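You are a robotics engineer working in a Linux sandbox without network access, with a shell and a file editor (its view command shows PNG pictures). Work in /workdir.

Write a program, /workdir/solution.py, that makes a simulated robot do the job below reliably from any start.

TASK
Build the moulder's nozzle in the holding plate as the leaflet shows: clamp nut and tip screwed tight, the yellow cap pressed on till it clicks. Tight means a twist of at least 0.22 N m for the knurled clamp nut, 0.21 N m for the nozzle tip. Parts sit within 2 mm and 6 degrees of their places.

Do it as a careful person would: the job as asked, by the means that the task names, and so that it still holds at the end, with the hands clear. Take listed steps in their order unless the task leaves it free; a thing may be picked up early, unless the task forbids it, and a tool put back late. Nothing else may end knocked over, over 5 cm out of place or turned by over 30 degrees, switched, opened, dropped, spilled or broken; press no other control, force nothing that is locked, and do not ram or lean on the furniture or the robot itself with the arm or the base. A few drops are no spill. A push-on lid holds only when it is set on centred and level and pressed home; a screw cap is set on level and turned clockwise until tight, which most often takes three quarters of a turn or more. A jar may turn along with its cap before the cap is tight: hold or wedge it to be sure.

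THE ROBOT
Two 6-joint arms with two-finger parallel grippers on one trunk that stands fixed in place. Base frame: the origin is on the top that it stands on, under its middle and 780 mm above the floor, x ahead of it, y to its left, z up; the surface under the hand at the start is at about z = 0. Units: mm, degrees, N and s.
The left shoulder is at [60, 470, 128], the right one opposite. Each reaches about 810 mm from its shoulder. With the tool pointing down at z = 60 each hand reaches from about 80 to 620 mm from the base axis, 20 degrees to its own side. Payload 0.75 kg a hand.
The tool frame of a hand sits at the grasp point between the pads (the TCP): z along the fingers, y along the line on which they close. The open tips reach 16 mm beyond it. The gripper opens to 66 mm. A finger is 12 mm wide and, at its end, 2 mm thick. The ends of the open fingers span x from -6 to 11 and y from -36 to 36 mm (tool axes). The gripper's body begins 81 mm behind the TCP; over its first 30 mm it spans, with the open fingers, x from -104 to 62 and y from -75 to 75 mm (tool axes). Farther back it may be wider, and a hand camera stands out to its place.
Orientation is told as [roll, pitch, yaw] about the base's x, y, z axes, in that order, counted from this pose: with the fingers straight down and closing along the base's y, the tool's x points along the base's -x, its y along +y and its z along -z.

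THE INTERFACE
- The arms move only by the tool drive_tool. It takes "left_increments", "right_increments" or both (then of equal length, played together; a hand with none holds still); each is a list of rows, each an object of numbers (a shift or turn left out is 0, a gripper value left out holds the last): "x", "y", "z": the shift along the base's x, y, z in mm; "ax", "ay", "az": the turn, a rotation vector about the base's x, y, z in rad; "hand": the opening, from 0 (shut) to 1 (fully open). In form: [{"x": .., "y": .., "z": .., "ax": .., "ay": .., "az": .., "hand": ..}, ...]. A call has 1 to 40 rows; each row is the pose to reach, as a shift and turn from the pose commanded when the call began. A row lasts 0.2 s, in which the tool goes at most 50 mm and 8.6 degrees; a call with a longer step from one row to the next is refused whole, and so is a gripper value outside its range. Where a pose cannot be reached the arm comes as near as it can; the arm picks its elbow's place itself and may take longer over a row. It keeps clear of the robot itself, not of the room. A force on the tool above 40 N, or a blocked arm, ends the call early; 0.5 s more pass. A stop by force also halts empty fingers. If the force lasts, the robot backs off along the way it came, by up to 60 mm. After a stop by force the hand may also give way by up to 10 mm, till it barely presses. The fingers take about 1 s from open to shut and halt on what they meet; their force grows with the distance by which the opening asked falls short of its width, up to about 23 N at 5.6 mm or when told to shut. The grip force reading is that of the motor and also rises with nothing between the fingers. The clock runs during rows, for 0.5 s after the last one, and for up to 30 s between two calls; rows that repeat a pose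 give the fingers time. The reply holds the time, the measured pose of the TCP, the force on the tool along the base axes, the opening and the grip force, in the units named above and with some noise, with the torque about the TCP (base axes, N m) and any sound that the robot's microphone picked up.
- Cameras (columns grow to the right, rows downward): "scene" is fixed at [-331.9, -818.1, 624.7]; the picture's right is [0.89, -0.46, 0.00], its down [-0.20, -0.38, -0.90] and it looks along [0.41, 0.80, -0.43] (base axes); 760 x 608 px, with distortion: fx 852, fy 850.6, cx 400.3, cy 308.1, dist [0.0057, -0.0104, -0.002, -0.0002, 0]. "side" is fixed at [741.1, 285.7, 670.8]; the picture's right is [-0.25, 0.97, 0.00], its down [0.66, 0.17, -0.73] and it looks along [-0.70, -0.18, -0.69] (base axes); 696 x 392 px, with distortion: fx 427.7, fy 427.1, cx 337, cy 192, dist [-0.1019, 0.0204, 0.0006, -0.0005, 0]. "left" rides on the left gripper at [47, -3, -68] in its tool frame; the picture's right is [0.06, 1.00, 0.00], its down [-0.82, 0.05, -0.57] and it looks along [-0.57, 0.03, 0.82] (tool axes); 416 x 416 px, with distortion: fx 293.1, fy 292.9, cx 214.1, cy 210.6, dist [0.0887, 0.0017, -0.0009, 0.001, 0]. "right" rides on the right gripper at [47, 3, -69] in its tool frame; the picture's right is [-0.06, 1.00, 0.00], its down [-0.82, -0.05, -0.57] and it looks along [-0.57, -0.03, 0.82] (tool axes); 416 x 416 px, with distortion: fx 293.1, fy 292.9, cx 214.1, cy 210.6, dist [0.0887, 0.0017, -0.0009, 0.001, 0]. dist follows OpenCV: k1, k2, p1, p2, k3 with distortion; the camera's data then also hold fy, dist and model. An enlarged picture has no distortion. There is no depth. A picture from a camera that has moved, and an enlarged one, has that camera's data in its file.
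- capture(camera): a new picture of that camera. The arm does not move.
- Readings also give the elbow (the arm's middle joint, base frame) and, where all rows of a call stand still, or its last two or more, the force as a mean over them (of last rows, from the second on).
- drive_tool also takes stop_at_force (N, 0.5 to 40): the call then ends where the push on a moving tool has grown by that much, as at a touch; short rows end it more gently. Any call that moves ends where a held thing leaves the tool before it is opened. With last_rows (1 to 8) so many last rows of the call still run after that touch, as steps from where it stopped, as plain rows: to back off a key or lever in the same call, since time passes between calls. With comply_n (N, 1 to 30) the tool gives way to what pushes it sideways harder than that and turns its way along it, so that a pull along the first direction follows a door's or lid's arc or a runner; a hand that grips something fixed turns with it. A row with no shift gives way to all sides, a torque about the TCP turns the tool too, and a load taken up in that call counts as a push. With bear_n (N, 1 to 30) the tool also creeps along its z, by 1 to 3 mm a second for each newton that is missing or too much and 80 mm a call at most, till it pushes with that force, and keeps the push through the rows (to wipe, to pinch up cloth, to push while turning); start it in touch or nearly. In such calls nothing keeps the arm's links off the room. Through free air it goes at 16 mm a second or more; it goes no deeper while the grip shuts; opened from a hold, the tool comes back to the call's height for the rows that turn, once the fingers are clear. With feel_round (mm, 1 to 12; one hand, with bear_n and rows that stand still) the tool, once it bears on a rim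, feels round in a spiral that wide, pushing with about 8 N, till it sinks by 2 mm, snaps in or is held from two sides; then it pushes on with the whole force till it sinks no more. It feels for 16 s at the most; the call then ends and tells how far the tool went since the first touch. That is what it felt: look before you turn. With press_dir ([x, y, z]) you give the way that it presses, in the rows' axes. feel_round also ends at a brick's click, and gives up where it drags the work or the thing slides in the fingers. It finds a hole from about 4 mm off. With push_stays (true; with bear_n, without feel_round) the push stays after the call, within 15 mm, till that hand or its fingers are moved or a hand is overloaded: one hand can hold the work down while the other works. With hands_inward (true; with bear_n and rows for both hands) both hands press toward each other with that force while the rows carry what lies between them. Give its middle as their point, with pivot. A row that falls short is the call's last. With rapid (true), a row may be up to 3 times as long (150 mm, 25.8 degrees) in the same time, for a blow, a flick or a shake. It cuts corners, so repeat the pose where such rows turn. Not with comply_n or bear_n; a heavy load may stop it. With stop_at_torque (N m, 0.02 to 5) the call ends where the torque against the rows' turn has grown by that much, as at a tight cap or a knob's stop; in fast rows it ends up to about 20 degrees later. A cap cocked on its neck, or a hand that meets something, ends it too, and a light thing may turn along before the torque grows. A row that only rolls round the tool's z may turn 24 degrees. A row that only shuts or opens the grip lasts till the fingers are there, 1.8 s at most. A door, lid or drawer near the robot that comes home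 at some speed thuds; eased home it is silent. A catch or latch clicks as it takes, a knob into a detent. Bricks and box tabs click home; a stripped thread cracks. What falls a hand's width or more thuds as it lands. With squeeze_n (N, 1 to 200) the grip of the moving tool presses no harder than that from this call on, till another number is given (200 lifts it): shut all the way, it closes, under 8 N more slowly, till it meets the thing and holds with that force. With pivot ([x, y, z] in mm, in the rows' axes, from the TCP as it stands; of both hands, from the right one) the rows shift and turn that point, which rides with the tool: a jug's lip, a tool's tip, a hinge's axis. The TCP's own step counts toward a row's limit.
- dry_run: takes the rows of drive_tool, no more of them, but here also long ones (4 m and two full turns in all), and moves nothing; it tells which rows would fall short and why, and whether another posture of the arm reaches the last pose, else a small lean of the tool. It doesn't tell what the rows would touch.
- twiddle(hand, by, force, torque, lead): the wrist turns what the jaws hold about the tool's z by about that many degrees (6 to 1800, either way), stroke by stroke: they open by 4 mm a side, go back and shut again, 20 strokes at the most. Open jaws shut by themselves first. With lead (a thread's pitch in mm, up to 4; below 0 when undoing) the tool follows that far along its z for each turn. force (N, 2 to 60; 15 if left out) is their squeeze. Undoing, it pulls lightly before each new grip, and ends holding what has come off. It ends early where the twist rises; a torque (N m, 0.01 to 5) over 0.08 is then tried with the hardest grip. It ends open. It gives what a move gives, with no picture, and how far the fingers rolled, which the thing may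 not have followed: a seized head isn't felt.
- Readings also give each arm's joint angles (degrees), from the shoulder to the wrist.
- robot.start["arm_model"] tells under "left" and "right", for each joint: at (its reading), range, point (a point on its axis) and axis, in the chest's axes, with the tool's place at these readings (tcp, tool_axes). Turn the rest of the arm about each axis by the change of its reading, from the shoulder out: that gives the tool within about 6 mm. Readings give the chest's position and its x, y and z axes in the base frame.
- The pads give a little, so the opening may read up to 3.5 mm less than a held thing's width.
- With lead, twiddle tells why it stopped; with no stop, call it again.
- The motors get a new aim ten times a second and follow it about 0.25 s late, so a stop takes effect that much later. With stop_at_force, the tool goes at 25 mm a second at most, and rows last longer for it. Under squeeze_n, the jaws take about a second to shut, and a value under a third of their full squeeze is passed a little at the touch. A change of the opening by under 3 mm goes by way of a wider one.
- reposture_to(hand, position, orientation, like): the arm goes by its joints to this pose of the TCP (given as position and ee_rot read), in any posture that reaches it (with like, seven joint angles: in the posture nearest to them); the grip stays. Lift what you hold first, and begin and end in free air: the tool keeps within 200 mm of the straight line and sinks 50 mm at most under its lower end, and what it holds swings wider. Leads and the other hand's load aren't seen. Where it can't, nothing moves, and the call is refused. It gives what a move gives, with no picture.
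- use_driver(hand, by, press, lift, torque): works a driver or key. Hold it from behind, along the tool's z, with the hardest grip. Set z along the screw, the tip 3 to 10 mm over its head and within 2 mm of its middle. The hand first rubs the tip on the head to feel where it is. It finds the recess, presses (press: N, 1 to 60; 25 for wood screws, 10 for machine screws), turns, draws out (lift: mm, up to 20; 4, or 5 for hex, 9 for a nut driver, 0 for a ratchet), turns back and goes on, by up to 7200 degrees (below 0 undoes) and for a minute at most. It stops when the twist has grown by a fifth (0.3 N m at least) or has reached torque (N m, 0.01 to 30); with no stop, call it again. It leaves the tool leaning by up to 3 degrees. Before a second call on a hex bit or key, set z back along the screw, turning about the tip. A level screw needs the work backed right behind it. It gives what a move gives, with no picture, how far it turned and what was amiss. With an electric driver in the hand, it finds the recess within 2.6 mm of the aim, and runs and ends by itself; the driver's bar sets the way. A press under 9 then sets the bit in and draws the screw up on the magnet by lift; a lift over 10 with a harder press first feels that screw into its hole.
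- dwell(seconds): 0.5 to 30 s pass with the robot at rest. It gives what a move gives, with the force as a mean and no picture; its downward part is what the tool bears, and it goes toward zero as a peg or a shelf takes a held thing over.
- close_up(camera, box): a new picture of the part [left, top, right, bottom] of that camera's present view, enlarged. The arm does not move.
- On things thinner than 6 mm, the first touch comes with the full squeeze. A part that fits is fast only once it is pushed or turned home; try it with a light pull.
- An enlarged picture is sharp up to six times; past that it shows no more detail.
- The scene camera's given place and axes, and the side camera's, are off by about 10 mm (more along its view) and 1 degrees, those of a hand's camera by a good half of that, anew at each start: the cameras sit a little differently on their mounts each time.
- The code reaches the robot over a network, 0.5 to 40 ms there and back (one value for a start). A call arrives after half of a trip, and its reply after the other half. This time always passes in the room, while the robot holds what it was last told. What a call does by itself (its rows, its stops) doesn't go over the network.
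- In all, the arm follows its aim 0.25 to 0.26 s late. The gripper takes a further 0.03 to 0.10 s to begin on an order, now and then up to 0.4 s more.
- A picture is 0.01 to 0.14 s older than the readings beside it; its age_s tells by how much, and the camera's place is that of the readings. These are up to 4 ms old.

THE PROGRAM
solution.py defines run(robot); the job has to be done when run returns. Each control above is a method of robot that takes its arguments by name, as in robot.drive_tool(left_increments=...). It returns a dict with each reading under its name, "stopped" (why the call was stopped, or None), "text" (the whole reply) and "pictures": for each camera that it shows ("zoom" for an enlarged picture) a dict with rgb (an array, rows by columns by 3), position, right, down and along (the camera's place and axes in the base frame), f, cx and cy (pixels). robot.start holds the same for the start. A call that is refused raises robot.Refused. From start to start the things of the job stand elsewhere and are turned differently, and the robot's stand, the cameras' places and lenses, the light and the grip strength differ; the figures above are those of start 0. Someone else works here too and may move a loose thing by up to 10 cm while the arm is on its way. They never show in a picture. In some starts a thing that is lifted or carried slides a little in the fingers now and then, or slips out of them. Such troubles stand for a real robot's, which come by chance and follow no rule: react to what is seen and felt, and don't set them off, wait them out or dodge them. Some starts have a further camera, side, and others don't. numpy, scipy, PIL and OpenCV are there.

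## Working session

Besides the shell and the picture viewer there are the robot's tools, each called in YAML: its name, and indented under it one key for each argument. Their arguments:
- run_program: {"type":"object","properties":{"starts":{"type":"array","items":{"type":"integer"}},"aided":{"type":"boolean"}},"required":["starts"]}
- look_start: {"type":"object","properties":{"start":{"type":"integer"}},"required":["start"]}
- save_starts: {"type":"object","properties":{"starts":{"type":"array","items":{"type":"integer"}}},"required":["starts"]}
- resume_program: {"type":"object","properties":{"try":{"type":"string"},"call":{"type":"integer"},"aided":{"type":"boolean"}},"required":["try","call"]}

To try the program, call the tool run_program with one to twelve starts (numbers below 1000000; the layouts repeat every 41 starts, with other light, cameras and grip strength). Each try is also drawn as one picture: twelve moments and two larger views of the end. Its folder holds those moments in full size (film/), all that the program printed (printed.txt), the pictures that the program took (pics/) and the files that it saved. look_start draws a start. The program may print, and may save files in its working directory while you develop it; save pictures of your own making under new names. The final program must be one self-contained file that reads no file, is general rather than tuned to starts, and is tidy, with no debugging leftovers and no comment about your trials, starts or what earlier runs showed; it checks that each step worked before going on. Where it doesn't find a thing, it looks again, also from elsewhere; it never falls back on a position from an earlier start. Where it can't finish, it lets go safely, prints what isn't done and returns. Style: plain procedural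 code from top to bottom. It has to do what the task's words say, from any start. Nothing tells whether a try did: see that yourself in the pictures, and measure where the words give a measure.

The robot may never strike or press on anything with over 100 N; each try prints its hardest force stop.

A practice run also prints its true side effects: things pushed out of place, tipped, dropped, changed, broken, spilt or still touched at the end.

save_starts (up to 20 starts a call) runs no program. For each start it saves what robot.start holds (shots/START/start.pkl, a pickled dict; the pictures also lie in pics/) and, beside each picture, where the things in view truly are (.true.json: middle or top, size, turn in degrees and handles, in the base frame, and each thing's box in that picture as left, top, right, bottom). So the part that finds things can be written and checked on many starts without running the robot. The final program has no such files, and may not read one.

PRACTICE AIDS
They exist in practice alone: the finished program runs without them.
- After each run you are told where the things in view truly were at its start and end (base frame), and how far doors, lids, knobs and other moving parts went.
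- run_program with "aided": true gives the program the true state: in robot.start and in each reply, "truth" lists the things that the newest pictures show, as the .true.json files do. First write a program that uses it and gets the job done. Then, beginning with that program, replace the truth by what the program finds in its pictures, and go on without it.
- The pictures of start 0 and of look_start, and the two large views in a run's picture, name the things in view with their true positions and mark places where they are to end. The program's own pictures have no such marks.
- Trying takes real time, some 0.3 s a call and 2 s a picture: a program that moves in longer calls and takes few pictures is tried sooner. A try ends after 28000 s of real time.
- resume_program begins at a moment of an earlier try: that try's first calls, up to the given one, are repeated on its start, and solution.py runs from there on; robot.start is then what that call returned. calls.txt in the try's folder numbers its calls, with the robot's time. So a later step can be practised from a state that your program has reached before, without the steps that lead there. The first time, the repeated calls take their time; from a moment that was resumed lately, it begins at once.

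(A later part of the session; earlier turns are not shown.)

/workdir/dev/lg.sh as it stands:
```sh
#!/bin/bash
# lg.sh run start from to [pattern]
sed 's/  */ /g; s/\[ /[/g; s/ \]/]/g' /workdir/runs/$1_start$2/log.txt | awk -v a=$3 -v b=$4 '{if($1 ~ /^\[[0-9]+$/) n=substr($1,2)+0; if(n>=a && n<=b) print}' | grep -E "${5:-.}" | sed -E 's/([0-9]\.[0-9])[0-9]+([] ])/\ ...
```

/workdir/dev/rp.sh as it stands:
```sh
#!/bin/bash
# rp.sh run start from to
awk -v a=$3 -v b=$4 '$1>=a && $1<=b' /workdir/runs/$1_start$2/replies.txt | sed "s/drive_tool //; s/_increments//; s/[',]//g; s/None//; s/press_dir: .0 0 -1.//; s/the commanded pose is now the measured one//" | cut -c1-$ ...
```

run_program:
  starts: [2,4,7,8,11,12,13,15,18,21,28,30]
  aided: true

```text
start 2: the program ran to its end; ended at 989 s after 510 calls; force stops 0; side effects: none; picture: runs/024_start2/film.png
truly, at the start (base frame, mm): holding plate middle [249.0, 1.0, 16.0], turned -28.0 degrees; nozzle body middle [280.0, -153.0, 72.0], turned -108.0 degrees; melt filter middle [121.0, 142.0, 8.0], turned 40.0 degrees; mixing element middle [298.0, -221.0, 17.0], turned -107.0 degrees; mixing element middle [357.0, -136.0, 17.0], turned -117.0 degrees; mixing element middle [152.0, -251.0, 8.0], turned 93.0 degrees; mixing element middle [386.0, -198.0, 17.0], turned -55.0 degrees; insulating ring middle [220.0, 145.0, 13.0], turned -90.0 degrees; heater band middle [229.0, 350.0, 10.0], turned 174.0 degrees; heater band middle [288.0, 243.0, 18.0], turned 0.0 degrees; sensor ring middle [290.0, 139.0, 13.0], turned 180.0 degrees; heater band middle [218.0, 230.0, 18.0], turned 154.0 degrees; copper sealing ring middle [74.0, 109.0, 4.0], turned 47.0 degrees; knurled clamp nut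 middle [360.0, 145.0, 14.0], turned -90.0 degrees; nozzle tip middle [80.0, -112.0, 18.0], turned 103.0 degrees; tip cap middle [366.0, -60.0, 8.0], turned 42.0 degrees
truly, at the end (base frame, mm): holding plate middle [249.0, 1.0, 16.0], turned -28.0 degrees; nozzle body middle [249.0, 1.0, 84.0], turned -151.0 degrees; melt filter middle [248.0, 1.0, 68.0], turned 5.0 degrees; mixing element middle [248.0, 1.0, 102.0], turned -21.0 degrees; mixing element middle [249.0, 1.0, 120.0], turned 177.0 degrees; mixing element middle [249.0, 1.0, 137.0], turned -57.0 degrees; mixing element middle [249.0, 1.0, 85.0], turned 150.0 degrees; insulating ring middle [249.0, 0.0, 42.0], turned -100.0 degrees; heater band middle [251.0, 5.0, 77.0], turned -32.0 degrees; heater band middle [251.0, 5.0, 106.0], turned -31.0 degrees; sensor ring middle [252.0, 6.0, 91.0], turned -33.0 degrees; heater band middle [251.0, 5.0, 57.0], turned -33.0 degrees; copper sealing ring middle [248.0, 1.0, 134.0], turned 146.0 degrees; knurled clamp nut middle [249.0, 1.0, 122.0], turned -25.0 degrees; nozzle tip middle [249.0, 1.0, 156.0], turned 80.0 degrees; tip cap middle [249.0, 1.0, 172.0], turned -79.0 degrees
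The nozzle is built.

start 4: the program ran to its end; ended at 2020 s after 1053 calls; force stops 9, the hardest at 48 N; side effects: none; picture: runs/024_start4/film.png
truly, at the start (base frame, mm): holding plate middle [285.0, 0.0, 16.0], turned -90.0 degrees; nozzle body middle [181.0, -27.0, 64.0], turned -178.0 degrees; melt filter middle [275.0, -101.0, 16.0], turned 11.0 degrees; mixing element middle [139.0, 35.0, 9.0], turned 164.0 degrees; mixing element middle [182.0, -149.0, 17.0], turned -134.0 degrees; mixing element middle [149.0, -203.0, 8.0], turned -89.0 degrees; mixing element middle [344.0, -99.0, 17.0], turned 173.0 degrees; insulating ring middle [216.0, 176.0, 13.0], turned 47.0 degrees; heater band middle [219.0, 245.0, 18.0], turned 88.0 degrees; heater band middle [288.0, 243.0, 18.0], turned 0.0 degrees; sensor ring middle [243.0, 344.0, 5.0], turned -175.0 degrees; heater band middle [360.0, 243.0, 18.0], turned 0.0 degrees; copper sealing ring middle [398.0, -143.0, 10.0], turned -180.0 degrees; knurled clamp nut middle [360.0, 145.0, 14.0], turned -90.0 degrees; nozzle tip middle [320.0, -194.0, 26.0], turned -5.0 degrees; tip cap middle [117.0, -72.0, 8.0], turned 120.0 degrees
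truly, at the end (base frame, mm): holding plate middle [280.0, -4.0, 16.0], turned -83.0 degrees; nozzle body middle [352.0, 0.0, 44.0], turned 113.0 degrees; melt filter middle [340.0, 0.0, 48.0], turned 105.0 degrees; mixing element middle [389.0, 1.0, 32.0], turned 91.0 degrees; mixing element middle [406.0, 2.0, 27.0], turned 85.0 degrees; mixing element middle [356.0, 0.0, 43.0], turned -105.0 degrees; insulating ring middle [313.0, -1.0, 57.0], turned 102.0 degrees; heater band middle [325.0, 0.0, 48.0], turned -90.0 degrees; heater band middle [344.0, 0.0, 42.0], turned -88.0 degrees; sensor ring middle [358.0, 2.0, 37.0], turned -91.0 degrees; heater band middle [372.0, 2.0, 33.0], turned -91.0 degrees; copper sealing ring middle [398.0, -143.0, 10.0], turned -180.0 degrees; knurled clamp nut middle [388.0, 1.0, 33.0], turned -148.0 degrees; nozzle tip middle [320.0, -194.0, 26.0], turned -5.0 degrees; tip cap middle [117.0, -72.0, 8.0], turned 120.0 degrees; reject bin middle [360.0, 490.0, 30.0], turned -90.0 degrees
sensor ring: the fingers didn't get hold of it
sensor ring: the fingers didn't get hold of it
sensor ring: the fingers didn't get hold of it
sensor ring: the fingers didn't get hold of it
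sensor ring: the fingers didn't get hold of it
sensor ring: the fingers didn't get hold of it
sensor ring: the fingers didn't get hold of it
sensor ring: the fingers didn't get hold of it
heater band: it isn't where it was seen
heater band: it slipped out of the fingers
Stopped: the knurled clamp nut can't be found. Not done: knurled clamp nut, copper sealing ring, nozzle tip, tip cap

start 7: the program ran to its end; ended at 1407 s after 727 calls; force stops 0; side effects: none; picture: runs/024_start7/film.png
truly, at the start (base frame, mm): holding plate middle [285.0, 0.0, 16.0], turned -90.0 degrees; nozzle body middle [81.0, -179.0, 64.0], turned -125.0 degrees; melt filter middle [102.0, 127.0, 8.0], turned -96.0 degrees; mixing element middle [296.0, -109.0, 17.0], turned 40.0 degrees; mixing element middle [156.0, -183.0, 8.0], turned -90.0 degrees; mixing element middle [406.0, -161.0, 8.0], turned 105.0 degrees; mixing element middle [365.0, 21.0, 9.0], turned -171.0 degrees; insulating ring middle [228.0, 340.0, 5.0], turned -80.0 degrees; heater band middle [224.0, 223.0, 18.0], turned 43.0 degrees; heater band middle [288.0, 217.0, 18.0], turned -3.0 degrees; sensor ring middle [290.0, 139.0, 13.0], turned 180.0 degrees; heater band middle [360.0, 243.0, 18.0], turned 0.0 degrees; copper sealing ring middle [288.0, -205.0, 12.0], turned -94.0 degrees; knurled clamp nut middle [360.0, 145.0, 14.0], turned -90.0 degrees; nozzle tip middle [181.0, 3.0, 18.0], turned -117.0 degrees; tip cap middle [409.0, -251.0, 8.0], turned -105.0 degrees
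truly, at the end (base frame, mm): holding plate middle [285.0, 0.0, 16.0], turned -90.0 degrees; nozzle body middle [285.0, 0.0, 84.0], turned 87.0 degrees; melt filter middle [285.0, 0.0, 68.0], turned -19.0 degrees; mixing element middle [285.0, -1.0, 85.0], turned 87.0 degrees; mixing element middle [285.0, -1.0, 137.0], turned -82.0 degrees; mixing element middle [285.0, -1.0, 102.0], turned -31.0 degrees; insulating ring middle [285.0, 0.0, 42.0], turned -138.0 degrees; heater band middle [290.0, -1.0, 57.0], turned -95.0 degrees; heater band middle [290.0, 0.0, 77.0], turned -93.0 degrees; sensor ring middle [291.0, -1.0, 91.0], turned -95.0 degrees; heater band middle [289.0, 0.0, 106.0], turned -92.0 degrees; copper sealing ring middle [285.0, -1.0, 134.0], turned -113.0 degrees; knurled clamp nut middle [285.0, 0.0, 122.0], turned -38.0 degrees; nozzle tip middle [285.0, 0.0, 156.0], turned 136.0 degrees; tip cap middle [285.0, 0.0, 172.0], turned -107.0 degrees; reject bin middle [360.0, 490.0, 30.0], turned -90.0 degrees
mixing element: it isn't where it was seen
mixing element: it isn't where it was seen
The nozzle is built.

start 8: the program ran to its end; ended at 2111 s after 1060 calls; force stops 1, the hardest at 40 N; side effects: none; picture: runs/024_start8/film.png
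truly, at the start (base frame, mm): holding plate middle [316.0, 1.0, 16.0], turned 92.0 degrees; nozzle body middle [126.0, 0.0, 64.0], turned 48.0 degrees; melt filter middle [137.0, -78.0, 8.0], turned -26.0 degrees; mixing element middle [23.0, -175.0, 9.0], turned 103.0 degrees; mixing element middle [181.0, -68.0, 9.0], turned 134.0 degrees; mixing element middle [186.0, 7.0, 9.0], turned 109.0 degrees; mixing element middle [284.0, -237.0, 17.0], turned 79.0 degrees; insulating ring middle [215.0, 173.0, 13.0], turned 127.0 degrees; heater band middle [272.0, 261.0, 18.0], turned 87.0 degrees; heater band middle [221.0, 343.0, 10.0], turned 125.0 degrees; sensor ring middle [299.0, 199.0, 13.0], turned -87.0 degrees; heater band middle [360.0, 243.0, 18.0], turned 0.0 degrees; copper sealing ring middle [238.0, -152.0, 12.0], turned -148.0 degrees; knurled clamp nut middle [293.0, 115.0, 14.0], turned 10.0 degrees; nozzle tip middle [375.0, -186.0, 26.0], turned -31.0 degrees; tip cap middle [178.0, -225.0, 16.0], turned 157.0 degrees
truly, at the end (base frame, mm): holding plate middle [316.0, 2.0, 16.0], turned 93.0 degrees; nozzle body middle [304.0, -83.0, 37.0], turned 113.0 degrees; melt filter middle [287.0, -137.0, 26.0], turned -73.0 degrees; mixing element middle [312.0, -231.0, 16.0], turned 35.0 degrees; mixing element middle [251.0, -197.0, 16.0], turned 63.0 degrees; mixing element middle [275.0, -161.0, 17.0], turned 91.0 degrees; mixing element middle [273.0, -214.0, 16.0], turned -48.0 degrees; insulating ring middle [316.0, -44.0, 46.0], turned 173.0 degrees; heater band middle [316.0, -59.0, 42.0], turned 109.0 degrees; heater band middle [310.0, -77.0, 37.0], turned 139.0 degrees; sensor ring middle [307.0, -91.0, 35.0], turned 123.0 degrees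; heater band middle [302.0, -105.0, 33.0], turned 120.0 degrees; copper sealing ring middle [248.0, -149.0, 12.0], turned -148.0 degrees; knurled clamp nut middle [293.0, -118.0, 30.0], turned -47.0 degrees; nozzle tip middle [385.0, -182.0, 26.0], turned -31.0 degrees; tip cap middle [153.0, -1.0, 9.0], turned 66.0 degrees
mixing element: it isn't where it was seen
mixing element: no hand can get at it
mixing element: no hand can get at it
mixing element: no hand can get at it
mixing element: it isn't where it was seen
mixing element: it isn't where it was seen
mixing element: the fingers didn't get hold of it
mixing element: no hand can get at it
knurled clamp nut: it isn't where it was seen
Stopped: the knurled clamp nut can't be found. Not done: knurled clamp nut, copper sealing ring, nozzle tip, tip cap

start 11: the program ran to its end; ended at 2009 s after 1144 calls; force stops 0; side effects: none; picture: runs/024_start11/film.png
truly, at the start (base frame, mm): holding plate middle [313.0, 5.0, 16.0], turned -92.0 degrees; nozzle body middle [89.0, -119.0, 15.0], turned -107.0 degrees; melt filter middle [352.0, -133.0, 16.0], turned 45.0 degrees; mixing element middle [115.0, -57.0, 9.0], turned -116.0 degrees; mixing element middle [173.0, -297.0, 9.0], turned 10.0 degrees; mixing element middle [196.0, -224.0, 17.0], turned -72.0 degrees; mixing element middle [120.0, 3.0, 9.0], turned -76.0 degrees; insulating ring middle [220.0, 145.0, 13.0], turned -90.0 degrees; heater band middle [217.0, 297.0, 15.0], turned 88.0 degrees; heater band middle [288.0, 243.0, 18.0], turned 0.0 degrees; sensor ring middle [291.0, 136.0, 13.0], turned 8.0 degrees; heater band middle [360.0, 243.0, 18.0], turned 0.0 degrees; copper sealing ring middle [283.0, -177.0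, 12.0], turned 69.0 degrees; knurled clamp nut middle [360.0, 145.0, 14.0], turned -90.0 degrees; nozzle tip middle [231.0, -167.0, 26.0], turned 167.0 degrees; tip cap middle [377.0, -263.0, 16.0], turned 44.0 degrees
truly, at the end (base frame, mm): holding plate middle [313.0, 5.0, 16.0], turned -92.0 degrees; nozzle body middle [313.0, 5.0, 84.0], turned -95.0 degrees; melt filter middle [313.0, 5.0, 68.0], turned 44.0 degrees; mixing element middle [312.0, 6.0, 102.0], turned 120.0 degrees; mixing element middle [312.0, 6.0, 120.0], turned 124.0 degrees; mixing element middle [313.0, 6.0, 137.0], turned -93.0 degrees; mixing element middle [312.0, 5.0, 85.0], turned 36.0 degrees; insulating ring middle [313.0, 5.0, 42.0], turned -75.0 degrees; heater band middle [317.0, 5.0, 77.0], turned -96.0 degrees; heater band middle [318.0, 5.0, 57.0], turned -97.0 degrees; sensor ring middle [319.0, 4.0, 91.0], turned -101.0 degrees; heater band middle [317.0, 5.0, 106.0], turned -96.0 degrees; copper sealing ring middle [313.0, 5.0, 134.0], turned 115.0 degrees; knurled clamp nut middle [313.0, 5.0, 122.0], turned -48.0 degrees; nozzle tip middle [313.0, 5.0, 156.0], turned -94.0 degrees; tip cap middle [377.0, -262.0, 16.0], turned 44.0 degrees
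nozzle body: the nozzle isn't where it was
nozzle body: the nozzle isn't where it was
the terminals may not be quite in line
tip cap: the hand didn't get to its place
tip cap: the hand didn't get to its place
tip cap: the hand didn't get to its place
tip cap: the hand didn't get to its place
tip cap: the hand didn't get to its place
tip cap: the hand didn't get to its place
tip cap: the hand didn't get to its place
tip cap: the hand didn't get to its place
tip cap: the hand didn't get to its place
tip cap: the hand didn't get to its place
tip cap: the hand didn't get to its place
tip cap: the hand didn't get to its place
tip cap: the hand didn't get to its place
tip cap: the hand didn't get to its place
Stopped: the tip cap can't be put in its place. Not done: tip cap

start 12: the program ran to its end; ended at 164 s after 80 calls; force stops 0; side effects: none; picture: runs/024_start12/film.png
truly, at the start (base frame, mm): holding plate middle [285.0, 0.0, 16.0], turned -90.0 degrees; nozzle body middle [95.0, -190.0, 15.0], turned 93.0 degrees; melt filter middle [317.0, -106.0, 16.0], turned -146.0 degrees; mixing element middle [186.0, -133.0, 17.0], turned -3.0 degrees; mixing element middle [107.0, 31.0, 9.0], turned -162.0 degrees; mixing element middle [124.0, -77.0, 9.0], turned 97.0 degrees; mixing element middle [195.0, -10.0, 9.0], turned 162.0 degrees; insulating ring middle [220.0, 145.0, 13.0], turned -90.0 degrees; heater band middle [213.0, 205.0, 18.0], turned -6.0 degrees; heater band middle [288.0, 243.0, 18.0], turned 0.0 degrees; sensor ring middle [290.0, 139.0, 13.0], turned 180.0 degrees; heater band middle [229.0, 327.0, 10.0], turned 62.0 degrees; copper sealing ring middle [409.0, -150.0, 10.0], turned -33.0 degrees; knurled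 clamp nut middle [360.0, 145.0, 14.0], turned -90.0 degrees; nozzle tip middle [281.0, -269.0, 26.0], turned -90.0 degrees; tip cap middle [350.0, -256.0, 16.0], turned -90.0 degrees
truly, at the end (base frame, mm): holding plate middle [285.0, 0.0, 16.0], turned -90.0 degrees; nozzle body middle [285.0, 0.0, 84.0], turned -153.0 degrees; melt filter middle [317.0, -106.0, 16.0], turned -146.0 degrees; mixing element middle [186.0, -133.0, 17.0], turned -3.0 degrees; mixing element middle [107.0, 31.0, 9.0], turned -162.0 degrees; mixing element middle [124.0, -77.0, 9.0], turned 97.0 degrees; mixing element middle [195.0, -10.0, 9.0], turned 162.0 degrees; insulating ring middle [220.0, 145.0, 13.0], turned -90.0 degrees; heater band middle [213.0, 205.0, 18.0], turned -6.0 degrees; heater band middle [288.0, 243.0, 18.0], turned 0.0 degrees; sensor ring middle [290.0, 139.0, 13.0], turned 180.0 degrees; heater band middle [229.0, 327.0, 10.0], turned 62.0 degrees; copper sealing ring middle [409.0, -150.0, 10.0], turned -33.0 degrees; knurled clamp nut middle [360.0, 145.0, 14.0], turned -90.0 degrees; nozzle tip middle [281.0, -269.0, 26.0], turned -90.0 degrees; tip cap middle [350.0, -256.0, 16.0], turned -90.0 degrees
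nozzle body: the nozzle isn't where it was
FAILED IndexError('list index out of range')

start 13: the program ran to its end; ended at 1188 s after 657 calls; force stops 0; side effects: none; picture: runs/024_start13/film.png
truly, at the start (base frame, mm): holding plate middle [231.0, -3.0, 16.0], turned 5.0 degrees; nozzle body middle [295.0, -231.0, 72.0], turned -13.0 degrees; melt filter middle [188.0, -164.0, 16.0], turned -21.0 degrees; mixing element middle [409.0, -182.0, 8.0], turned -90.0 degrees; mixing element middle [65.0, -80.0, 9.0], turned -144.0 degrees; mixing element middle [238.0, -219.0, 17.0], turned 90.0 degrees; mixing element middle [141.0, -294.0, 9.0], turned 144.0 degrees; insulating ring middle [352.0, 60.0, 5.0], turned -27.0 degrees; heater band middle [216.0, 303.0, 14.0], turned 16.0 degrees; heater band middle [346.0, 263.0, 18.0], turned 165.0 degrees; sensor ring middle [290.0, 139.0, 13.0], turned 180.0 degrees; heater band middle [223.0, 152.0, 18.0], turned -124.0 degrees; copper sealing ring middle [349.0, -35.0, 4.0], turned 60.0 degrees; knurled clamp nut middle [360.0, 145.0, 14.0], turned -90.0 degrees; nozzle tip middle [270.0, -113.0, 26.0], turned 107.0 degrees; tip cap middle [175.0, -221.0, 16.0], turned -82.0 degrees
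truly, at the end (base frame, mm): holding plate middle [231.0, -3.0, 16.0], turned 5.0 degrees; nozzle body middle [231.0, -3.0, 84.0], turned -118.0 degrees; melt filter middle [231.0, -3.0, 68.0], turned -129.0 degrees; mixing element middle [231.0, -3.0, 102.0], turned -128.0 degrees; mixing element middle [231.0, -3.0, 85.0], turned -157.0 degrees; mixing element middle [231.0, -3.0, 120.0], turned 142.0 degrees; insulating ring middle [231.0, -3.0, 42.0], turned -49.0 degrees; heater band middle [231.0, -7.0, 106.0], turned -179.0 degrees; heater band middle [231.0, -7.0, 77.0], turned -178.0 degrees; sensor ring middle [231.0, -8.0, 91.0], turned -178.0 degrees; heater band middle [231.0, -8.0, 57.0], turned -180.0 degrees; copper sealing ring middle [231.0, -3.0, 134.0], turned 5.0 degrees; knurled clamp nut middle [231.0, -3.0, 122.0], turned -40.0 degrees; nozzle tip middle [231.0, -3.0, 156.0], turned -155.0 degrees; tip cap middle [231.0, -3.0, 172.0], turned 107.0 degrees; reject bin middle [360.0, 490.0, 30.0], turned -90.0 degrees
mixing element: the fingers didn't get hold of it
The nozzle is built.

start 15: the program ran to its end; ended at 2168 s after 1279 calls; force stops 3, the hardest at 50 N; side effects: none; picture: runs/024_start15/film.png
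truly, at the start (base frame, mm): holding plate middle [279.0, 4.0, 16.0], turned -93.0 degrees; nozzle body middle [414.0, -146.0, 69.0], turned 89.0 degrees; melt filter middle [184.0, 55.0, 8.0], turned -175.0 degrees; mixing element middle [137.0, 68.0, 9.0], turned -146.0 degrees; mixing element middle [176.0, 132.0, 17.0], turned 28.0 degrees; mixing element middle [293.0, -108.0, 17.0], turned 37.0 degrees; mixing element middle [384.0, -248.0, 17.0], turned -31.0 degrees; insulating ring middle [220.0, 145.0, 13.0], turned -90.0 degrees; heater band middle [220.0, 207.0, 18.0], turned 162.0 degrees; heater band middle [288.0, 243.0, 18.0], turned 0.0 degrees; sensor ring middle [226.0, 320.0, 5.0], turned -66.0 degrees; heater band middle [360.0, 243.0, 18.0], turned 0.0 degrees; copper sealing ring middle [197.0, -164.0, 12.0], turned 121.0 degrees; knurled clamp nut middle [283.0, 137.0, 14.0], turned -3.0 degrees; nozzle tip middle [192.0, -264.0, 26.0], turned 115.0 degrees; tip cap middle [177.0, 11.0, 8.0], turned 107.0 degrees
truly, at the end (base frame, mm): holding plate middle [315.0, 2.0, 16.0], turned -93.0 degrees; nozzle body middle [315.0, 2.0, 84.0], turned 144.0 degrees; melt filter middle [315.0, 3.0, 68.0], turned -77.0 degrees; mixing element middle [315.0, 3.0, 102.0], turned 115.0 degrees; mixing element middle [315.0, 3.0, 137.0], turned 97.0 degrees; mixing element middle [315.0, 3.0, 120.0], turned -85.0 degrees; mixing element middle [315.0, 3.0, 85.0], turned -85.0 degrees; insulating ring middle [315.0, 2.0, 42.0], turned 150.0 degrees; heater band middle [319.0, 2.0, 57.0], turned -99.0 degrees; heater band middle [318.0, -1.0, 77.0], turned -137.0 degrees; sensor ring middle [319.0, -2.0, 91.0], turned -134.0 degrees; heater band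 middle [319.0, 2.0, 106.0], turned -98.0 degrees; copper sealing ring middle [314.0, 2.0, 134.0], turned 69.0 degrees; knurled clamp nut middle [315.0, 2.0, 122.0], turned -26.0 degrees; nozzle tip middle [315.0, 2.0, 156.0], turned 71.0 degrees; tip cap middle [315.0, 2.0, 172.0], turned 50.0 degrees
the terminals may not be quite in line
the terminals may not be quite in line
The nozzle is built.

start 18: the program ran to its end; ended at 142 s after 71 calls; force stops 0; side effects: none; picture: runs/024_start18/film.png
truly, at the start (base frame, mm): holding plate middle [285.0, 200.0, 16.0], turned -90.0 degrees; nozzle body middle [445.0, -64.0, 61.0], turned 172.0 degrees; melt filter middle [36.0, 127.0, 8.0], turned 28.0 degrees; mixing element middle [209.0, -31.0, 17.0], turned 17.0 degrees; mixing element middle [357.0, 21.0, 17.0], turned -178.0 degrees; mixing element middle [192.0, 177.0, 9.0], turned 129.0 degrees; mixing element middle [371.0, 264.0, 9.0], turned -101.0 degrees; insulating ring middle [220.0, 345.0, 13.0], turned -90.0 degrees; heater band middle [216.0, 443.0, 18.0], turned 0.0 degrees; heater band middle [288.0, 443.0, 18.0], turned 0.0 degrees; sensor ring middle [290.0, 339.0, 13.0], turned -180.0 degrees; heater band middle [360.0, 443.0, 18.0], turned 0.0 degrees; copper sealing ring middle [186.0, 19.0, 12.0], turned -84.0 degrees; knurled clamp nut middle [360.0, 345.0, 14.0], turned -90.0 degrees; nozzle tip middle [296.0, 12.0, 26.0], turned 141.0 degrees; tip cap middle [62.0, 215.0, 8.0], turned -25.0 degrees
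truly, at the end (base frame, mm): holding plate middle [285.0, 200.0, 16.0], turned -90.0 degrees; nozzle body middle [285.0, 200.0, 84.0], turned -153.0 degrees; melt filter middle [36.0, 127.0, 8.0], turned 28.0 degrees; mixing element middle [209.0, -31.0, 17.0], turned 17.0 degrees; mixing element middle [357.0, 21.0, 17.0], turned -178.0 degrees; mixing element middle [192.0, 177.0, 9.0], turned 129.0 degrees; mixing element middle [371.0, 264.0, 9.0], turned -101.0 degrees; insulating ring middle [220.0, 345.0, 13.0], turned -90.0 degrees; heater band middle [216.0, 443.0, 18.0], turned 0.0 degrees; heater band middle [288.0, 443.0, 18.0], turned 0.0 degrees; sensor ring middle [290.0, 339.0, 13.0], turned -180.0 degrees; heater band middle [360.0, 443.0, 18.0], turned 0.0 degrees; copper sealing ring middle [186.0, 19.0, 12.0], turned -84.0 degrees; knurled clamp nut middle [360.0, 345.0, 14.0], turned -90.0 degrees; nozzle tip middle [296.0, 12.0, 26.0], turned 141.0 degrees; tip cap middle [62.0, 215.0, 8.0], turned -25.0 degrees
FAILED IndexError('list index out of range')

start 21: the program ran to its end; ended at 1318 s after 688 calls; force stops 1, the hardest at 40 N; side effects: none; picture: runs/024_start21/film.png
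truly, at the start (base frame, mm): holding plate middle [285.0, 100.0, 16.0], turned -90.0 degrees; nozzle body middle [235.0, -91.0, 72.0], turned -119.0 degrees; melt filter middle [203.0, 34.0, 8.0], turned 62.0 degrees; mixing element middle [247.0, 21.0, 8.0], turned -2.0 degrees; mixing element middle [153.0, -272.0, 9.0], turned -163.0 degrees; mixing element middle [87.0, 262.0, 9.0], turned -27.0 degrees; insulating ring middle [217.0, 267.0, 13.0], turned 58.0 degrees; heater band middle [234.0, 366.0, 18.0], turned 2.0 degrees; heater band middle [288.0, 343.0, 18.0], turned 0.0 degrees; sensor ring middle [285.0, 278.0, 13.0], turned 21.0 degrees; heater band middle [360.0, 343.0, 18.0], turned 0.0 degrees; copper sealing ring middle [162.0, -98.0, 9.0], turned -25.0 degrees; knurled clamp nut middle [360.0, 245.0, 14.0], turned -90.0 degrees; nozzle tip middle [66.0, 162.0, 18.0], turned -148.0 degrees; tip cap middle [69.0, -170.0, 8.0], turned -165.0 degrees; air hose middle [439.0, -383.0, 82.0]
truly, at the end (base frame, mm): holding plate middle [285.0, 100.0, 16.0], turned -90.0 degrees; nozzle body middle [285.0, 100.0, 84.0], turned 147.0 degrees; melt filter middle [285.0, 100.0, 68.0], turned 168.0 degrees; mixing element middle [285.0, 100.0, 137.0], turned 98.0 degrees; insulating ring middle [285.0, 100.0, 42.0], turned 39.0 degrees; heater band middle [290.0, 100.0, 57.0], turned -93.0 degrees; heater band middle [290.0, 100.0, 77.0], turned -95.0 degrees; sensor ring middle [291.0, 100.0, 91.0], turned -94.0 degrees; heater band middle [290.0, 100.0, 106.0], turned -94.0 degrees; copper sealing ring middle [285.0, 100.0, 134.0], turned 89.0 degrees; knurled clamp nut middle [285.0, 100.0, 122.0], turned -14.0 degrees; nozzle tip middle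 [285.0, 100.0, 156.0], turned -105.0 degrees; tip cap middle [285.0, 100.0, 172.0], turned -129.0 degrees; good bin middle [360.0, 460.0, 30.0], turned -88.0 degrees; reject bin middle [360.0, 590.0, 30.0], turned -90.0 degrees; air hose middle [439.0, -383.0, 82.0]
truly, parts that move: first near bristle tips slides from 0 (shut) to 28 (open) mm: -0 at the start, -0 to -0 on the way, -0 at the end; second near bristle tips slides from 0 (shut) to 28 (open) mm: -0 at the start, -0 to -0 on the way, -0 at the end; first left bristle tips slides from 0 (shut) to 28 (open) mm: -0 at the start, -0 to -0 on the way, -0 at the end
mixing element: no hand can get at it
The nozzle is built.

start 28: the program ran to its end; ended at 1422 s after 712 calls; force stops 0; side effects: none; picture: runs/024_start28/film.png
truly, at the start (base frame, mm): holding plate middle [321.0, 4.0, 16.0], turned -87.0 degrees; nozzle body middle [80.0, 93.0, 15.0], turned 5.0 degrees; melt filter middle [176.0, -39.0, 8.0], turned 178.0 degrees; mixing element middle [232.0, -273.0, 17.0], turned -119.0 degrees; mixing element middle [412.0, -125.0, 8.0], turned -87.0 degrees; mixing element middle [117.0, -107.0, 9.0], turned 68.0 degrees; mixing element middle [352.0, -194.0, 17.0], turned 55.0 degrees; insulating ring middle [220.0, 145.0, 13.0], turned -90.0 degrees; heater band middle [218.0, 220.0, 18.0], turned -105.0 degrees; heater band middle [288.0, 243.0, 18.0], turned 0.0 degrees; sensor ring middle [283.0, 155.0, 13.0], turned -83.0 degrees; heater band middle [360.0, 243.0, 18.0], turned 0.0 degrees; copper sealing ring middle [266.0, -150.0, 12.0], turned -100.0 degrees; knurled clamp nut middle [360.0, 145.0, 14.0], turned -90.0 degrees; nozzle tip middle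 [192.0, -141.0, 26.0], turned 32.0 degrees; tip cap middle [79.0, -68.0, 8.0], turned 152.0 degrees
truly, at the end (base frame, mm): holding plate middle [321.0, 4.0, 16.0], turned -87.0 degrees; nozzle body middle [321.0, 4.0, 84.0], turned -31.0 degrees; melt filter middle [320.0, 4.0, 68.0], turned 23.0 degrees; mixing element middle [321.0, 5.0, 137.0], turned 179.0 degrees; mixing element middle [321.0, 5.0, 85.0], turned 77.0 degrees; insulating ring middle [321.0, 4.0, 42.0], turned 39.0 degrees; heater band middle [326.0, 4.0, 57.0], turned -91.0 degrees; heater band middle [326.0, 5.0, 77.0], turned -92.0 degrees; sensor ring middle [326.0, 4.0, 91.0], turned -92.0 degrees; heater band middle [325.0, 5.0, 106.0], turned -92.0 degrees; copper sealing ring middle [320.0, 4.0, 134.0], turned -92.0 degrees; knurled clamp nut middle [321.0, 4.0, 122.0], turned -134.0 degrees; nozzle tip middle [321.0, 4.0, 156.0], turned 17.0 degrees; tip cap middle [321.0, 4.0, 172.0], turned -95.0 degrees; reject bin middle [360.0, 490.0, 30.0], turned -90.0 degrees; air hose middle [439.0, -483.0, 82.0]
mixing element: it isn't where it was seen
mixing element: the fingers didn't get hold of it
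mixing element: no hand can get at it
mixing element: no hand can get at it
mixing element: no hand can get at it
mixing element: no hand can get at it
mixing element: no hand can get at it
mixing element: no hand can get at it
mixing element: no hand can get at it
mixing element: no hand can get at it
The nozzle is built.

start 30: the program ran to its end; ended at 1790 s after 1012 calls; force stops 1, the hardest at 59 N; side effects: none; picture: runs/024_start30/film.png
truly, at the start (base frame, mm): holding plate middle [296.0, 5.0, 16.0], turned 16.0 degrees; nozzle body middle [350.0, -130.0, 72.0], turned -90.0 degrees; melt filter middle [413.0, -236.0, 8.0], turned 91.0 degrees; mixing element middle [86.0, -255.0, 9.0], turned 6.0 degrees; mixing element middle [39.0, -72.0, 9.0], turned -74.0 degrees; mixing element middle [244.0, -78.0, 8.0], turned 1.0 degrees; mixing element middle [260.0, -219.0, 17.0], turned 121.0 degrees; insulating ring middle [220.0, 145.0, 13.0], turned -90.0 degrees; heater band middle [224.0, 330.0, 10.0], turned 157.0 degrees; heater band middle [275.0, 226.0, 18.0], turned -99.0 degrees; sensor ring middle [290.0, 139.0, 13.0], turned 180.0 degrees; heater band middle [360.0, 243.0, 18.0], turned 0.0 degrees; copper sealing ring middle [100.0, -207.0, 4.0], turned -73.0 degrees; knurled clamp nut middle [360.0, 145.0, 14.0], turned -90.0 degrees; nozzle tip middle [319.0, -259.0, 26.0], turned 96.0 degrees; tip cap middle [277.0, -141.0, 16.0], turned -107.0 degrees
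truly, at the end (base frame, mm): holding plate middle [296.0, 5.0, 16.0], turned 17.0 degrees; nozzle body middle [296.0, 5.0, 84.0], turned -167.0 degrees; mixing element middle [296.0, 6.0, 85.0], turned -98.0 degrees; mixing element middle [296.0, 6.0, 102.0], turned -85.0 degrees; mixing element middle [296.0, 6.0, 137.0], turned 141.0 degrees; mixing element middle [296.0, 6.0, 120.0], turned 104.0 degrees; insulating ring middle [297.0, 5.0, 42.0], turned 2.0 degrees; heater band middle [298.0, 0.0, 57.0], turned -170.0 degrees; heater band middle [298.0, 1.0, 77.0], turned -167.0 degrees; sensor ring middle [298.0, 0.0, 91.0], turned -169.0 degrees; heater band middle [299.0, 2.0, 106.0], turned -149.0 degrees; copper sealing ring middle [296.0, 5.0, 134.0], turned -152.0 degrees; knurled clamp nut middle [296.0, 5.0, 122.0], turned -32.0 degrees; nozzle tip middle [296.0, 5.0, 156.0], turned 82.0 degrees; tip cap middle [296.0, 5.0, 172.0], turned -113.0 degrees; air hose middle [439.0, -483.0, 82.0]
the terminals may not be quite in line
The nozzle is built.
```

```bash
cd /workdir; cat > dev/nut.sh <<'EOF'
#!/bin/bash
/workdir/dev/lg.sh $1 $2 ${3:-0} ${4:-9999} | awk '/CHECKPOINT knur/{f=1} /CHECKPOINT copp/{f=0} f||'${3:-0}'>0' | tr -d '[]' | awk '{if($3=="stroke") printf "%s:%s(%s %s %s)>", $1,$4,$5,$6,$7; else if($3=="rolled") printf "(%s %s %s) %d,%s | ",$8,$9,$10,$5,$7; else if($3=="twists") print "T" $NF; else if($3=="nozzle") printf "N%s%s ",$4,$NF; else if($3=="spin") printf "\n%s spin %s ",$1,$5; else if($3=="push") printf "rest %s,%s; ",$6,$7; else if($3=="seat"||$3=="depth"||$3=="caught"||$3=="WANT"||$3=="SETBACK") print}'
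EOF
chmod +x dev/nut.sh; dev/nut.sh 024 4 | head -12 | cut -c1-900; echo; dev/nut.sh 024 8 | head -12 | cut -c1-900
```

```text
560 1013s WANT knurled clamp nut 359.89 146.77 8. 0.0 0.36
Nl-1.44 577 1043s depth 26.51 0.0 
Nl-1.6 583 1052s seat 0.58 -0.29 -0.3 -0.2 -0.0
Nl-1.9 594:45.2(-0.07 1.43 -0.4)>(0.7 -0.7 2.7) 238,44.6 | 600:45.7(0.33 1.01 2.4)>(1.9 -0.3 2.0) 239,44.5 | 605:44.6(0.12 0.33 0.6)>(0.9 -0.4 4.9) 239,44.0 | 610:45.4(0.52 1.74 1.5)>(0.4 -0.9 5.2) 238,45.7 | 615:45.2(-0.08 0.34 2.0)>(-0.3 -0.9 6.7) 238,43.6 | 622:45.6(-0.48 0.93 3.1)>(0.7 -0.8 6.3) 238,45.6 | 628:45.1(0.02 0.84 3.3)>(0.6 2.1 5.1) 30,43.5 | T0.45
Nl-1.32 642 1184s seat 0.51 0.17 0.4 -0.0 -0.0
Nl-3.41 
645 spin -5.6 Nl-1.96 Nl-2.8 rest 7.9,-0.12; Nl-3.06 rest 8.0,-0.07; Nl-2.9 rest 7.6,-0.05; Nl-2.66 rest 5.9,-0.06; Nl-2.89 rest 7.0,-0.07; Nl-2.83 rest 6.6,-0.09; Nl-4.04 rest 4.1,-0.04; Nl-2.91 rest 1.5,-0.02; Nl-2.45 rest 5.2,0.02; Nl-1.55 690:44.6(-0.19 1.03 3.0)>(0.4 1.4 3.2) 12,44.3 | T0.58
Nl-0.97 700 1260s seat 0.48 0.09 0.4 0.5 -0.0
Nl-3.8 
702 spin -5.5 Nl-2.78 Nl-2.21 rest 4.4,-0.35; Nl-2.6 rest 4.3,-0.47; Nl-2.29 rest 4.3,-0.46; Nl-2.84 rest 4.3,-0.59; Nl-4.24 rest 9.4,-0.44; Nl-4.29 rest 10.8,-0.57; Nl-5.48 rest 10.3,-0.61; Nl-4.86 rest 14.6,-0.61; Nl-3.31 rest 37.4,-0.55; Nl-0.71 750:45.2(-0.46 0.08 -2.5)>(-0.3 0.1 -2.6) 8,44.6 | T0.54
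Nl-3.0 759 1337s seat 0.29 -1.41 2.6 0.2 0.0
Nr0.99 762 1346s seat 0.25 -0.44 3.4 3.3 -0.0

535 1072s WANT knurled clamp nut 295.84 119.58 8. 0.0 0.41
Nl0.68 551 1097s depth 24.79 0.0 
Nl1.12 556 1104s seat 0.50 0.27 0.6 0.3 0.0
Nl0.27 566:45.4(-0.43 0.34 -1.6)>(0.89 -1.1 1.3) 238,43.7 | 571:45.6(0.05 0.46 0.1)>(-0.3 -1.3 1.7) 238,45.6 | 576:45.7(0.16 1.28 0.0)>(2.1 -0.7 1.8) 238,44.1 | 581:45.2(0.66 1.38 -0.7)>(-1.47 -1.3 2.0) 238,45.1 | 586:45.7(0.64 1. 3.89)>(-0.9 -1.2 5.7) 238,45.8 | 590:44.5(-0.42 -1.79 8.4)>(1.9 -2.0 10.5) 238,35.1 | 597:43.9(0.25 0.14 1.8)>(2.0 0.6 1.4) 37,43.4 | T0.43
Nl0.93 611 1232s seat 0.50 0.67 0.9 1.0 0.0
Nl-0.76 
613 spin -1.4 Nl-0.82 
615 spin -18.4 Nl-1.15 Nl-0.26 rest 2.9,-0.03; Nl-0.75 rest 2.2,-0.09; Nl0.36 rest 1.4,-0.06; Nl-0.71 rest 1.8,-0.06; Nl-1.42 rest 2.7,-0.11; Nl-2.21 rest 6.6,-0.15; Nl1.14 rest 9.2,-0.12; Nl-2.21 rest 6.7,-0.11; Nl-0.52 rest 4.2,-0.18; Nl4.42 658:45.9(0.21 0.31 0.4)>(0.8 1.0 0.6) 3,46.2 | T0.43
Nl3.86 678 1315s seat 0.55 -1.04 -1.1 -1.9 0.0
Nl-0.87 
680 spin 1.1 Nl0.22 
682 spin -15.3 Nl0.72 Nl-0.36 rest 4.0,-0.02; Nl-0.85 rest 0.3,-0.1; Nl0.47 712:45.6(0.3 0.75 1.58)>(1.4 1.8 2.6) 8,45.5 | T0.52
```

```bash
cd /workdir && cat > dev/rings.sh <<'EOF'
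#!/bin/bash
/workdir/dev/lg.sh $1 $2 0 9999 | tr -d '[]' | awk -v s=$2 'BEGIN{printf "%s:",s} /CHECKPOINT/{k=$4; if(k=="heater"||k=="sensor"||k=="knurled") printf "\n   %s@%s ",substr(k,1,1),$1} (k=="heater"||k=="sensor") && $3=="seat"{printf "%.1f ",$NF} $3=="spin"{printf "(%s) ",$NF} $3=="push"{printf "r%s ",$6} k=="knurled" && $3=="twists"{printf "T "} END{print ""}' | cut -c1-${3:-200}
EOF
chmod +x dev/rings.sh; for s in 2 4 7 8 11 13 15 21 28 30; do dev/rings.sh 024 $s 170; done
```

```text
2:
   h@198 -1.7 
   h@217 -4.1 (-1.4) 
   s@238 -4.4 (-2.1) 
   h@261 -0.4 
   k@283 T (-4.6) (-4.4) (-4.8) (-2.4) 
4:
   h@206 -1.9 
   h@229 -2.5 
   s@252 -6.1 (6.1) r3.6 r1.2 r2.1 r3.9 r1.4 r-1.0 (-11.5) r4.5 r0.9 r-2.8 (6.0) r1.3 r0.1 (-13.6) r6.7 r1.2 r1.0 r-0.6 (-0.3) 
   h@494 -0.8 
   k@560 T (-5.6) r7.9 r8.0 r7.6 r5.9 r7.0 r6.6 r4.1 r1.5 r5.2 T (-5.5) r4.4 r4.3 r4.3 r4.3 r9.4 r10.8 r10.3 r14.6 r37.4 T (-23.3) r9.2 r8.0 r7.9 r5.9 r7.8 r4.0 r0.5 T 
7:
   h@275 -5.4 (-4.7) r1.4 r1.3 r-0.0 (-3.6) 
   h@324 -2.4 
   s@345 -1.7 
   h@368 -16.6 (88.2) r9.3 r8.6 r1.0 r1.0 r0.2 (-15.2) r7.0 r3.8 r-1.0 (-1.2) 
   k@443 T (-6.2) r7.5 r6.7 r4.0 r4.5 r3.9 r3.8 r2.7 r2.5 r-0.4 T (-4.7) (-3.0) (-5.1) (-2.3) 
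8:
   h@388 0.3 
   h@408 -3.9 (-2.2) 
   s@433 -4.1 (-5.0) r6.6 r2.3 r1.7 r5.0 r1.7 r1.8 r1.8 r-2.4 (5.5) r1.7 r-0.5 (-3.7) 
   h@512 -1.6 
   k@535 T (-1.4) (-18.4) r2.9 r2.2 r1.4 r1.8 r2.7 r6.6 r9.2 r6.7 r4.2 T (1.1) (-15.3) r4.0 r0.3 T (-2.0) (-18.3) r11.8 r12.8 r7.4 r6.8 r4.3 r-7.6 T 
11:
   h@242 0.4 (-0.8) 
   h@265 0.6 (-0.0) 
   s@293 -2.6 
   h@317 1.4 (0.5) 
   k@343 T (-4.0) (-3.0) (3.3) r7.4 r4.7 r8.4 r12.9 r10.1 r7.6 r5.1 r2.6 r1.1 T (-3.4) (7.4) r8.5 r3.9 r1.4 r-4.0 T (-5.0) (-3.9) (-9.0) r2.3 r1.9 r2.0 r-6.4 T (-4.8) (-4
13:
   h@225 -2.6 
   h@245 -2.2 
   s@266 0.9 (-1.2) 
   h@288 -3.4 
   k@313 T (-5.7) r8.6 r6.2 r5.9 r5.9 r4.6 r5.5 r6.3 r4.3 r26.6 T (-5.3) r8.9 r8.3 r6.6 r5.6 r6.5 r3.1 r4.2 r5.2 r5.1 T (-4.6) (-2.6) (-3.5) (-3.4) 
15:
   h@226 -6.2 (-6.1) r3.4 r3.6 r3.8 r0.0 (-2.9) 
   h@277 -5.5 (-4.9) r2.0 r4.0 r2.8 r-0.2 (1.2) r2.9 r2.5 r2.3 r0.6 (-2.0) 
   s@348 0.5 (5.3) r8.7 r6.2 r8.1 r6.2 r3.3 r-2.6 (-17.5) r11.0 r9.5 r5.3 r5.0 r3.0 r0.8 (1.3) r10.0 r7.3 r0.4 (-11.9) r4.3 r7.6 r8.6 r5.1 r0.2 (12.4) r5.2 r-0.9 (-9.0) r
   h@557 -5.0 (-3.9) r2.0 r3.3 r2.3 r-3.9 (2.6) r4.1 r1.5 r1.5 r-0.1 (-3.1) 
   k@633 T (-6.2) r10.2 r7.6 r9.2 r13.6 r7.8 r4.6 r7.3 r36.7 r29.1 T (-6.1) r9.7 r9.0 r9.3 r8.5 r7.1 r7.2 r6.1 r-2.7 T (-5.7) r6.8 r9.9 r8.2 r8.1 r8.1 r5.7 r5.2 r4.6 r5.0
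21:
   h@296 -0.7 
   h@318 -4.7 (-4.0) r3.1 r2.7 r0.8 (-1.8) 
   s@363 2.1 (10.8) r7.9 r3.8 r-3.0 (-4.7) r3.0 r2.6 r0.8 r0.4 (-1.7) 
   h@428 -12.3 (-12.0) r9.3 r5.5 r2.2 r-0.0 (-1.3) 
   k@474 T (-4.0) (-4.9) (-3.9) (-4.7) 
28:
   h@390 -0.5 
   h@411 -1.8 
   s@431 -2.4 
   h@453 -6.6 (-7.6) r4.3 r-1.3 (-0.8) 
   k@499 T (-2.6) (-4.2) (-3.2) (-2.7) 
30:
   h@251 -3.5 
   h@277 -2.6 
   s@300 -4.0 (-5.7) r1.4 r1.4 r0.6 (-3.7) 
   h@348 -0.2 
   k@368 T (-10.4) r8.2 r9.6 r8.6 r8.7 r8.8 r9.6 r7.7 r8.8 r8.8 T T (-8.8) r9.4 r8.0 r10.1 r14.0 r12.1 r12.8 r13.7 r12.7 r13.0 T (-9.1) r8.7 r9.5 r7.3 r10.4 r9.0 r10.1 r7
```

```bash
cd /workdir && tail -14 runs/024_start18/log.txt | cut -c1-150 | grep -v '\^'; echo; dev/lg.sh 024 4 252 400 "WANT|grip|opening|pick" | head -14 | cut -c1-100; echo; dev/lg.sh 024 11 1130 1200 | head -8; dev/rp.sh 024 11 1138 1144 200;  echo; grep -n -i "force" runs/024_start21/replies.txt | grep -v "None \[" | cut -c1-420 | head -3
```

```text
    build(job, steps[0])
  File "solution.py", line 1727, in build
    fit_part(job, step)
  File "solution.py", line 1511, in fit_part
    look_for_caught(job, step)
  File "solution.py", line 1473, in look_for_caught
    DBG(views[0], [best], f"caught {best.share:.2f}", best.pose[0] - job.nozzle[0], tilt(best.pose) / DEG)
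IndexError: list index out of range

[71 142s] END cpu 164.7

[252 453s] WANT sensor ring [241.97 350.58 0.] 0.0 0.39
[252 453s] grip left lean 0.0 0.0 room 2.3 3.09 0.42
[255 459s] pick 0.72 [-0.88 -0.1 -1.2]
[258 464s] grip miss [2.08 1.66 -4.4]
[258 464s] opening 46.8
[265 477s] WANT sensor ring [246.07 348.48 0.] 0.0 0.41
[265 477s] grip left lean 0.0 0.0 room 2.3 3.26 0.42
[268 484s] pick 0.72 [-1.13 0.0 -1.2]
[270 488s] grip miss [2.69 1.21 -4.0]
[270 488s] opening 45.3
[277 500s] WANT sensor ring [248.92 348.81 0.] 0.0 0.36
[277 500s] grip left lean 0.0 0.0 room 2.3 3.4 0.42
[280 506s] pick 0.72 [-0.97 0.3 -1.0]
[283 511s] grip miss [1.85 1.49 -4.2]

[1133 1995s] SETBACK the hand didn't get to its place
[1133 1995s] WANT tip cap [377.24 -260.14 8.] 0.0 0.5
[1133 1995s] grip right lean 9.0 -0.16 room 5.99 1.2 0.29
[1137 1999s] SETBACK the hand didn't get to its place
[1137 1999s] Traceback (most recent call last):
 File "solution.py", line 1765, in run
 build(job, steps[0])
 ~~~~~^^^^^^^^^^^^^^^
1138 2000.0 {left: 11} ([486.8 308.0 391.5] [16.9 -13.2 -33.8] [-5.2 1.4 -10.6] [0.11 0.15 0.08] 48.6)  [left hand out of reach approached as far as the arm can: row 1 (row 1: joint 3 5 at its end (1 
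1139 2000.8 {left: 11} ([486.8 313.1 396.6] [16.8 -14.0 -33.5] [3.2 -1.9 1.8] [-0.02 -0.28 -0.01] 48.6)  [left hand out of reach approached as far as the arm can: row 1 (row 1: joint 3 5 at its end (1
1140 2001.5 {left: 11} ([486.9 315.4 396.4] [16.8 -13.9 -33.1] [2.0 -1.7 1.1] [-0.06 -0.16 -0.05] 48.6)  [left hand out of reach approached as far as the arm can: row 1 (row 1: joint 3 5 at its end (1
1141 2003.7 {left: 8} ([463.8 327.1 423.1] [16.9 -14.9 -32.9] [0.7 -0.5 -4.9] [-0.01 -0.09 0.02] 48.6)  [stops so far: 1]
1142 2005.4 {left: 6} ([465.5 325.0 415.8] [16.0 -13.7 -32.3] [-2.7 1.6 2.0] [-0.04 -0.22 -0.01] 48.6)  [stops so far: 1]
1143 2007.1 {left: 6} ([466.1 326.7 419.8] [16.8 -14.5 -32.8] [0.8 -0.9 -1.6] [-0.01 -0.25 0.01] 48.6)  [stops so far: 1]
1144 2008.8 {left: 6} ([466.0 323.5 413.9] [16.0 -13.5 -32.6] [-5.0 1.8 -2.5] [-0.11 -0.2 -0.12] 48.6)  [stops so far: 1]

26:55 112.0 drive_tool {'right_increments': 5} ([282.8, 106.4, 138.8], [4.2, -17.8, 73.0], [-6.0, -14.6, -2.2], [0.2, -0.01, 0.01], 25.6) stopped in row 3 (right hand): the force on the tool passed its limit at 40 N (the readings are from after the stop); the commanded pose is now the measured one ['stops so far: 1, the hardest at 40 N', 'stopped in row 3 (right hand): the force on the tool passed its limit at 40 N (
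```

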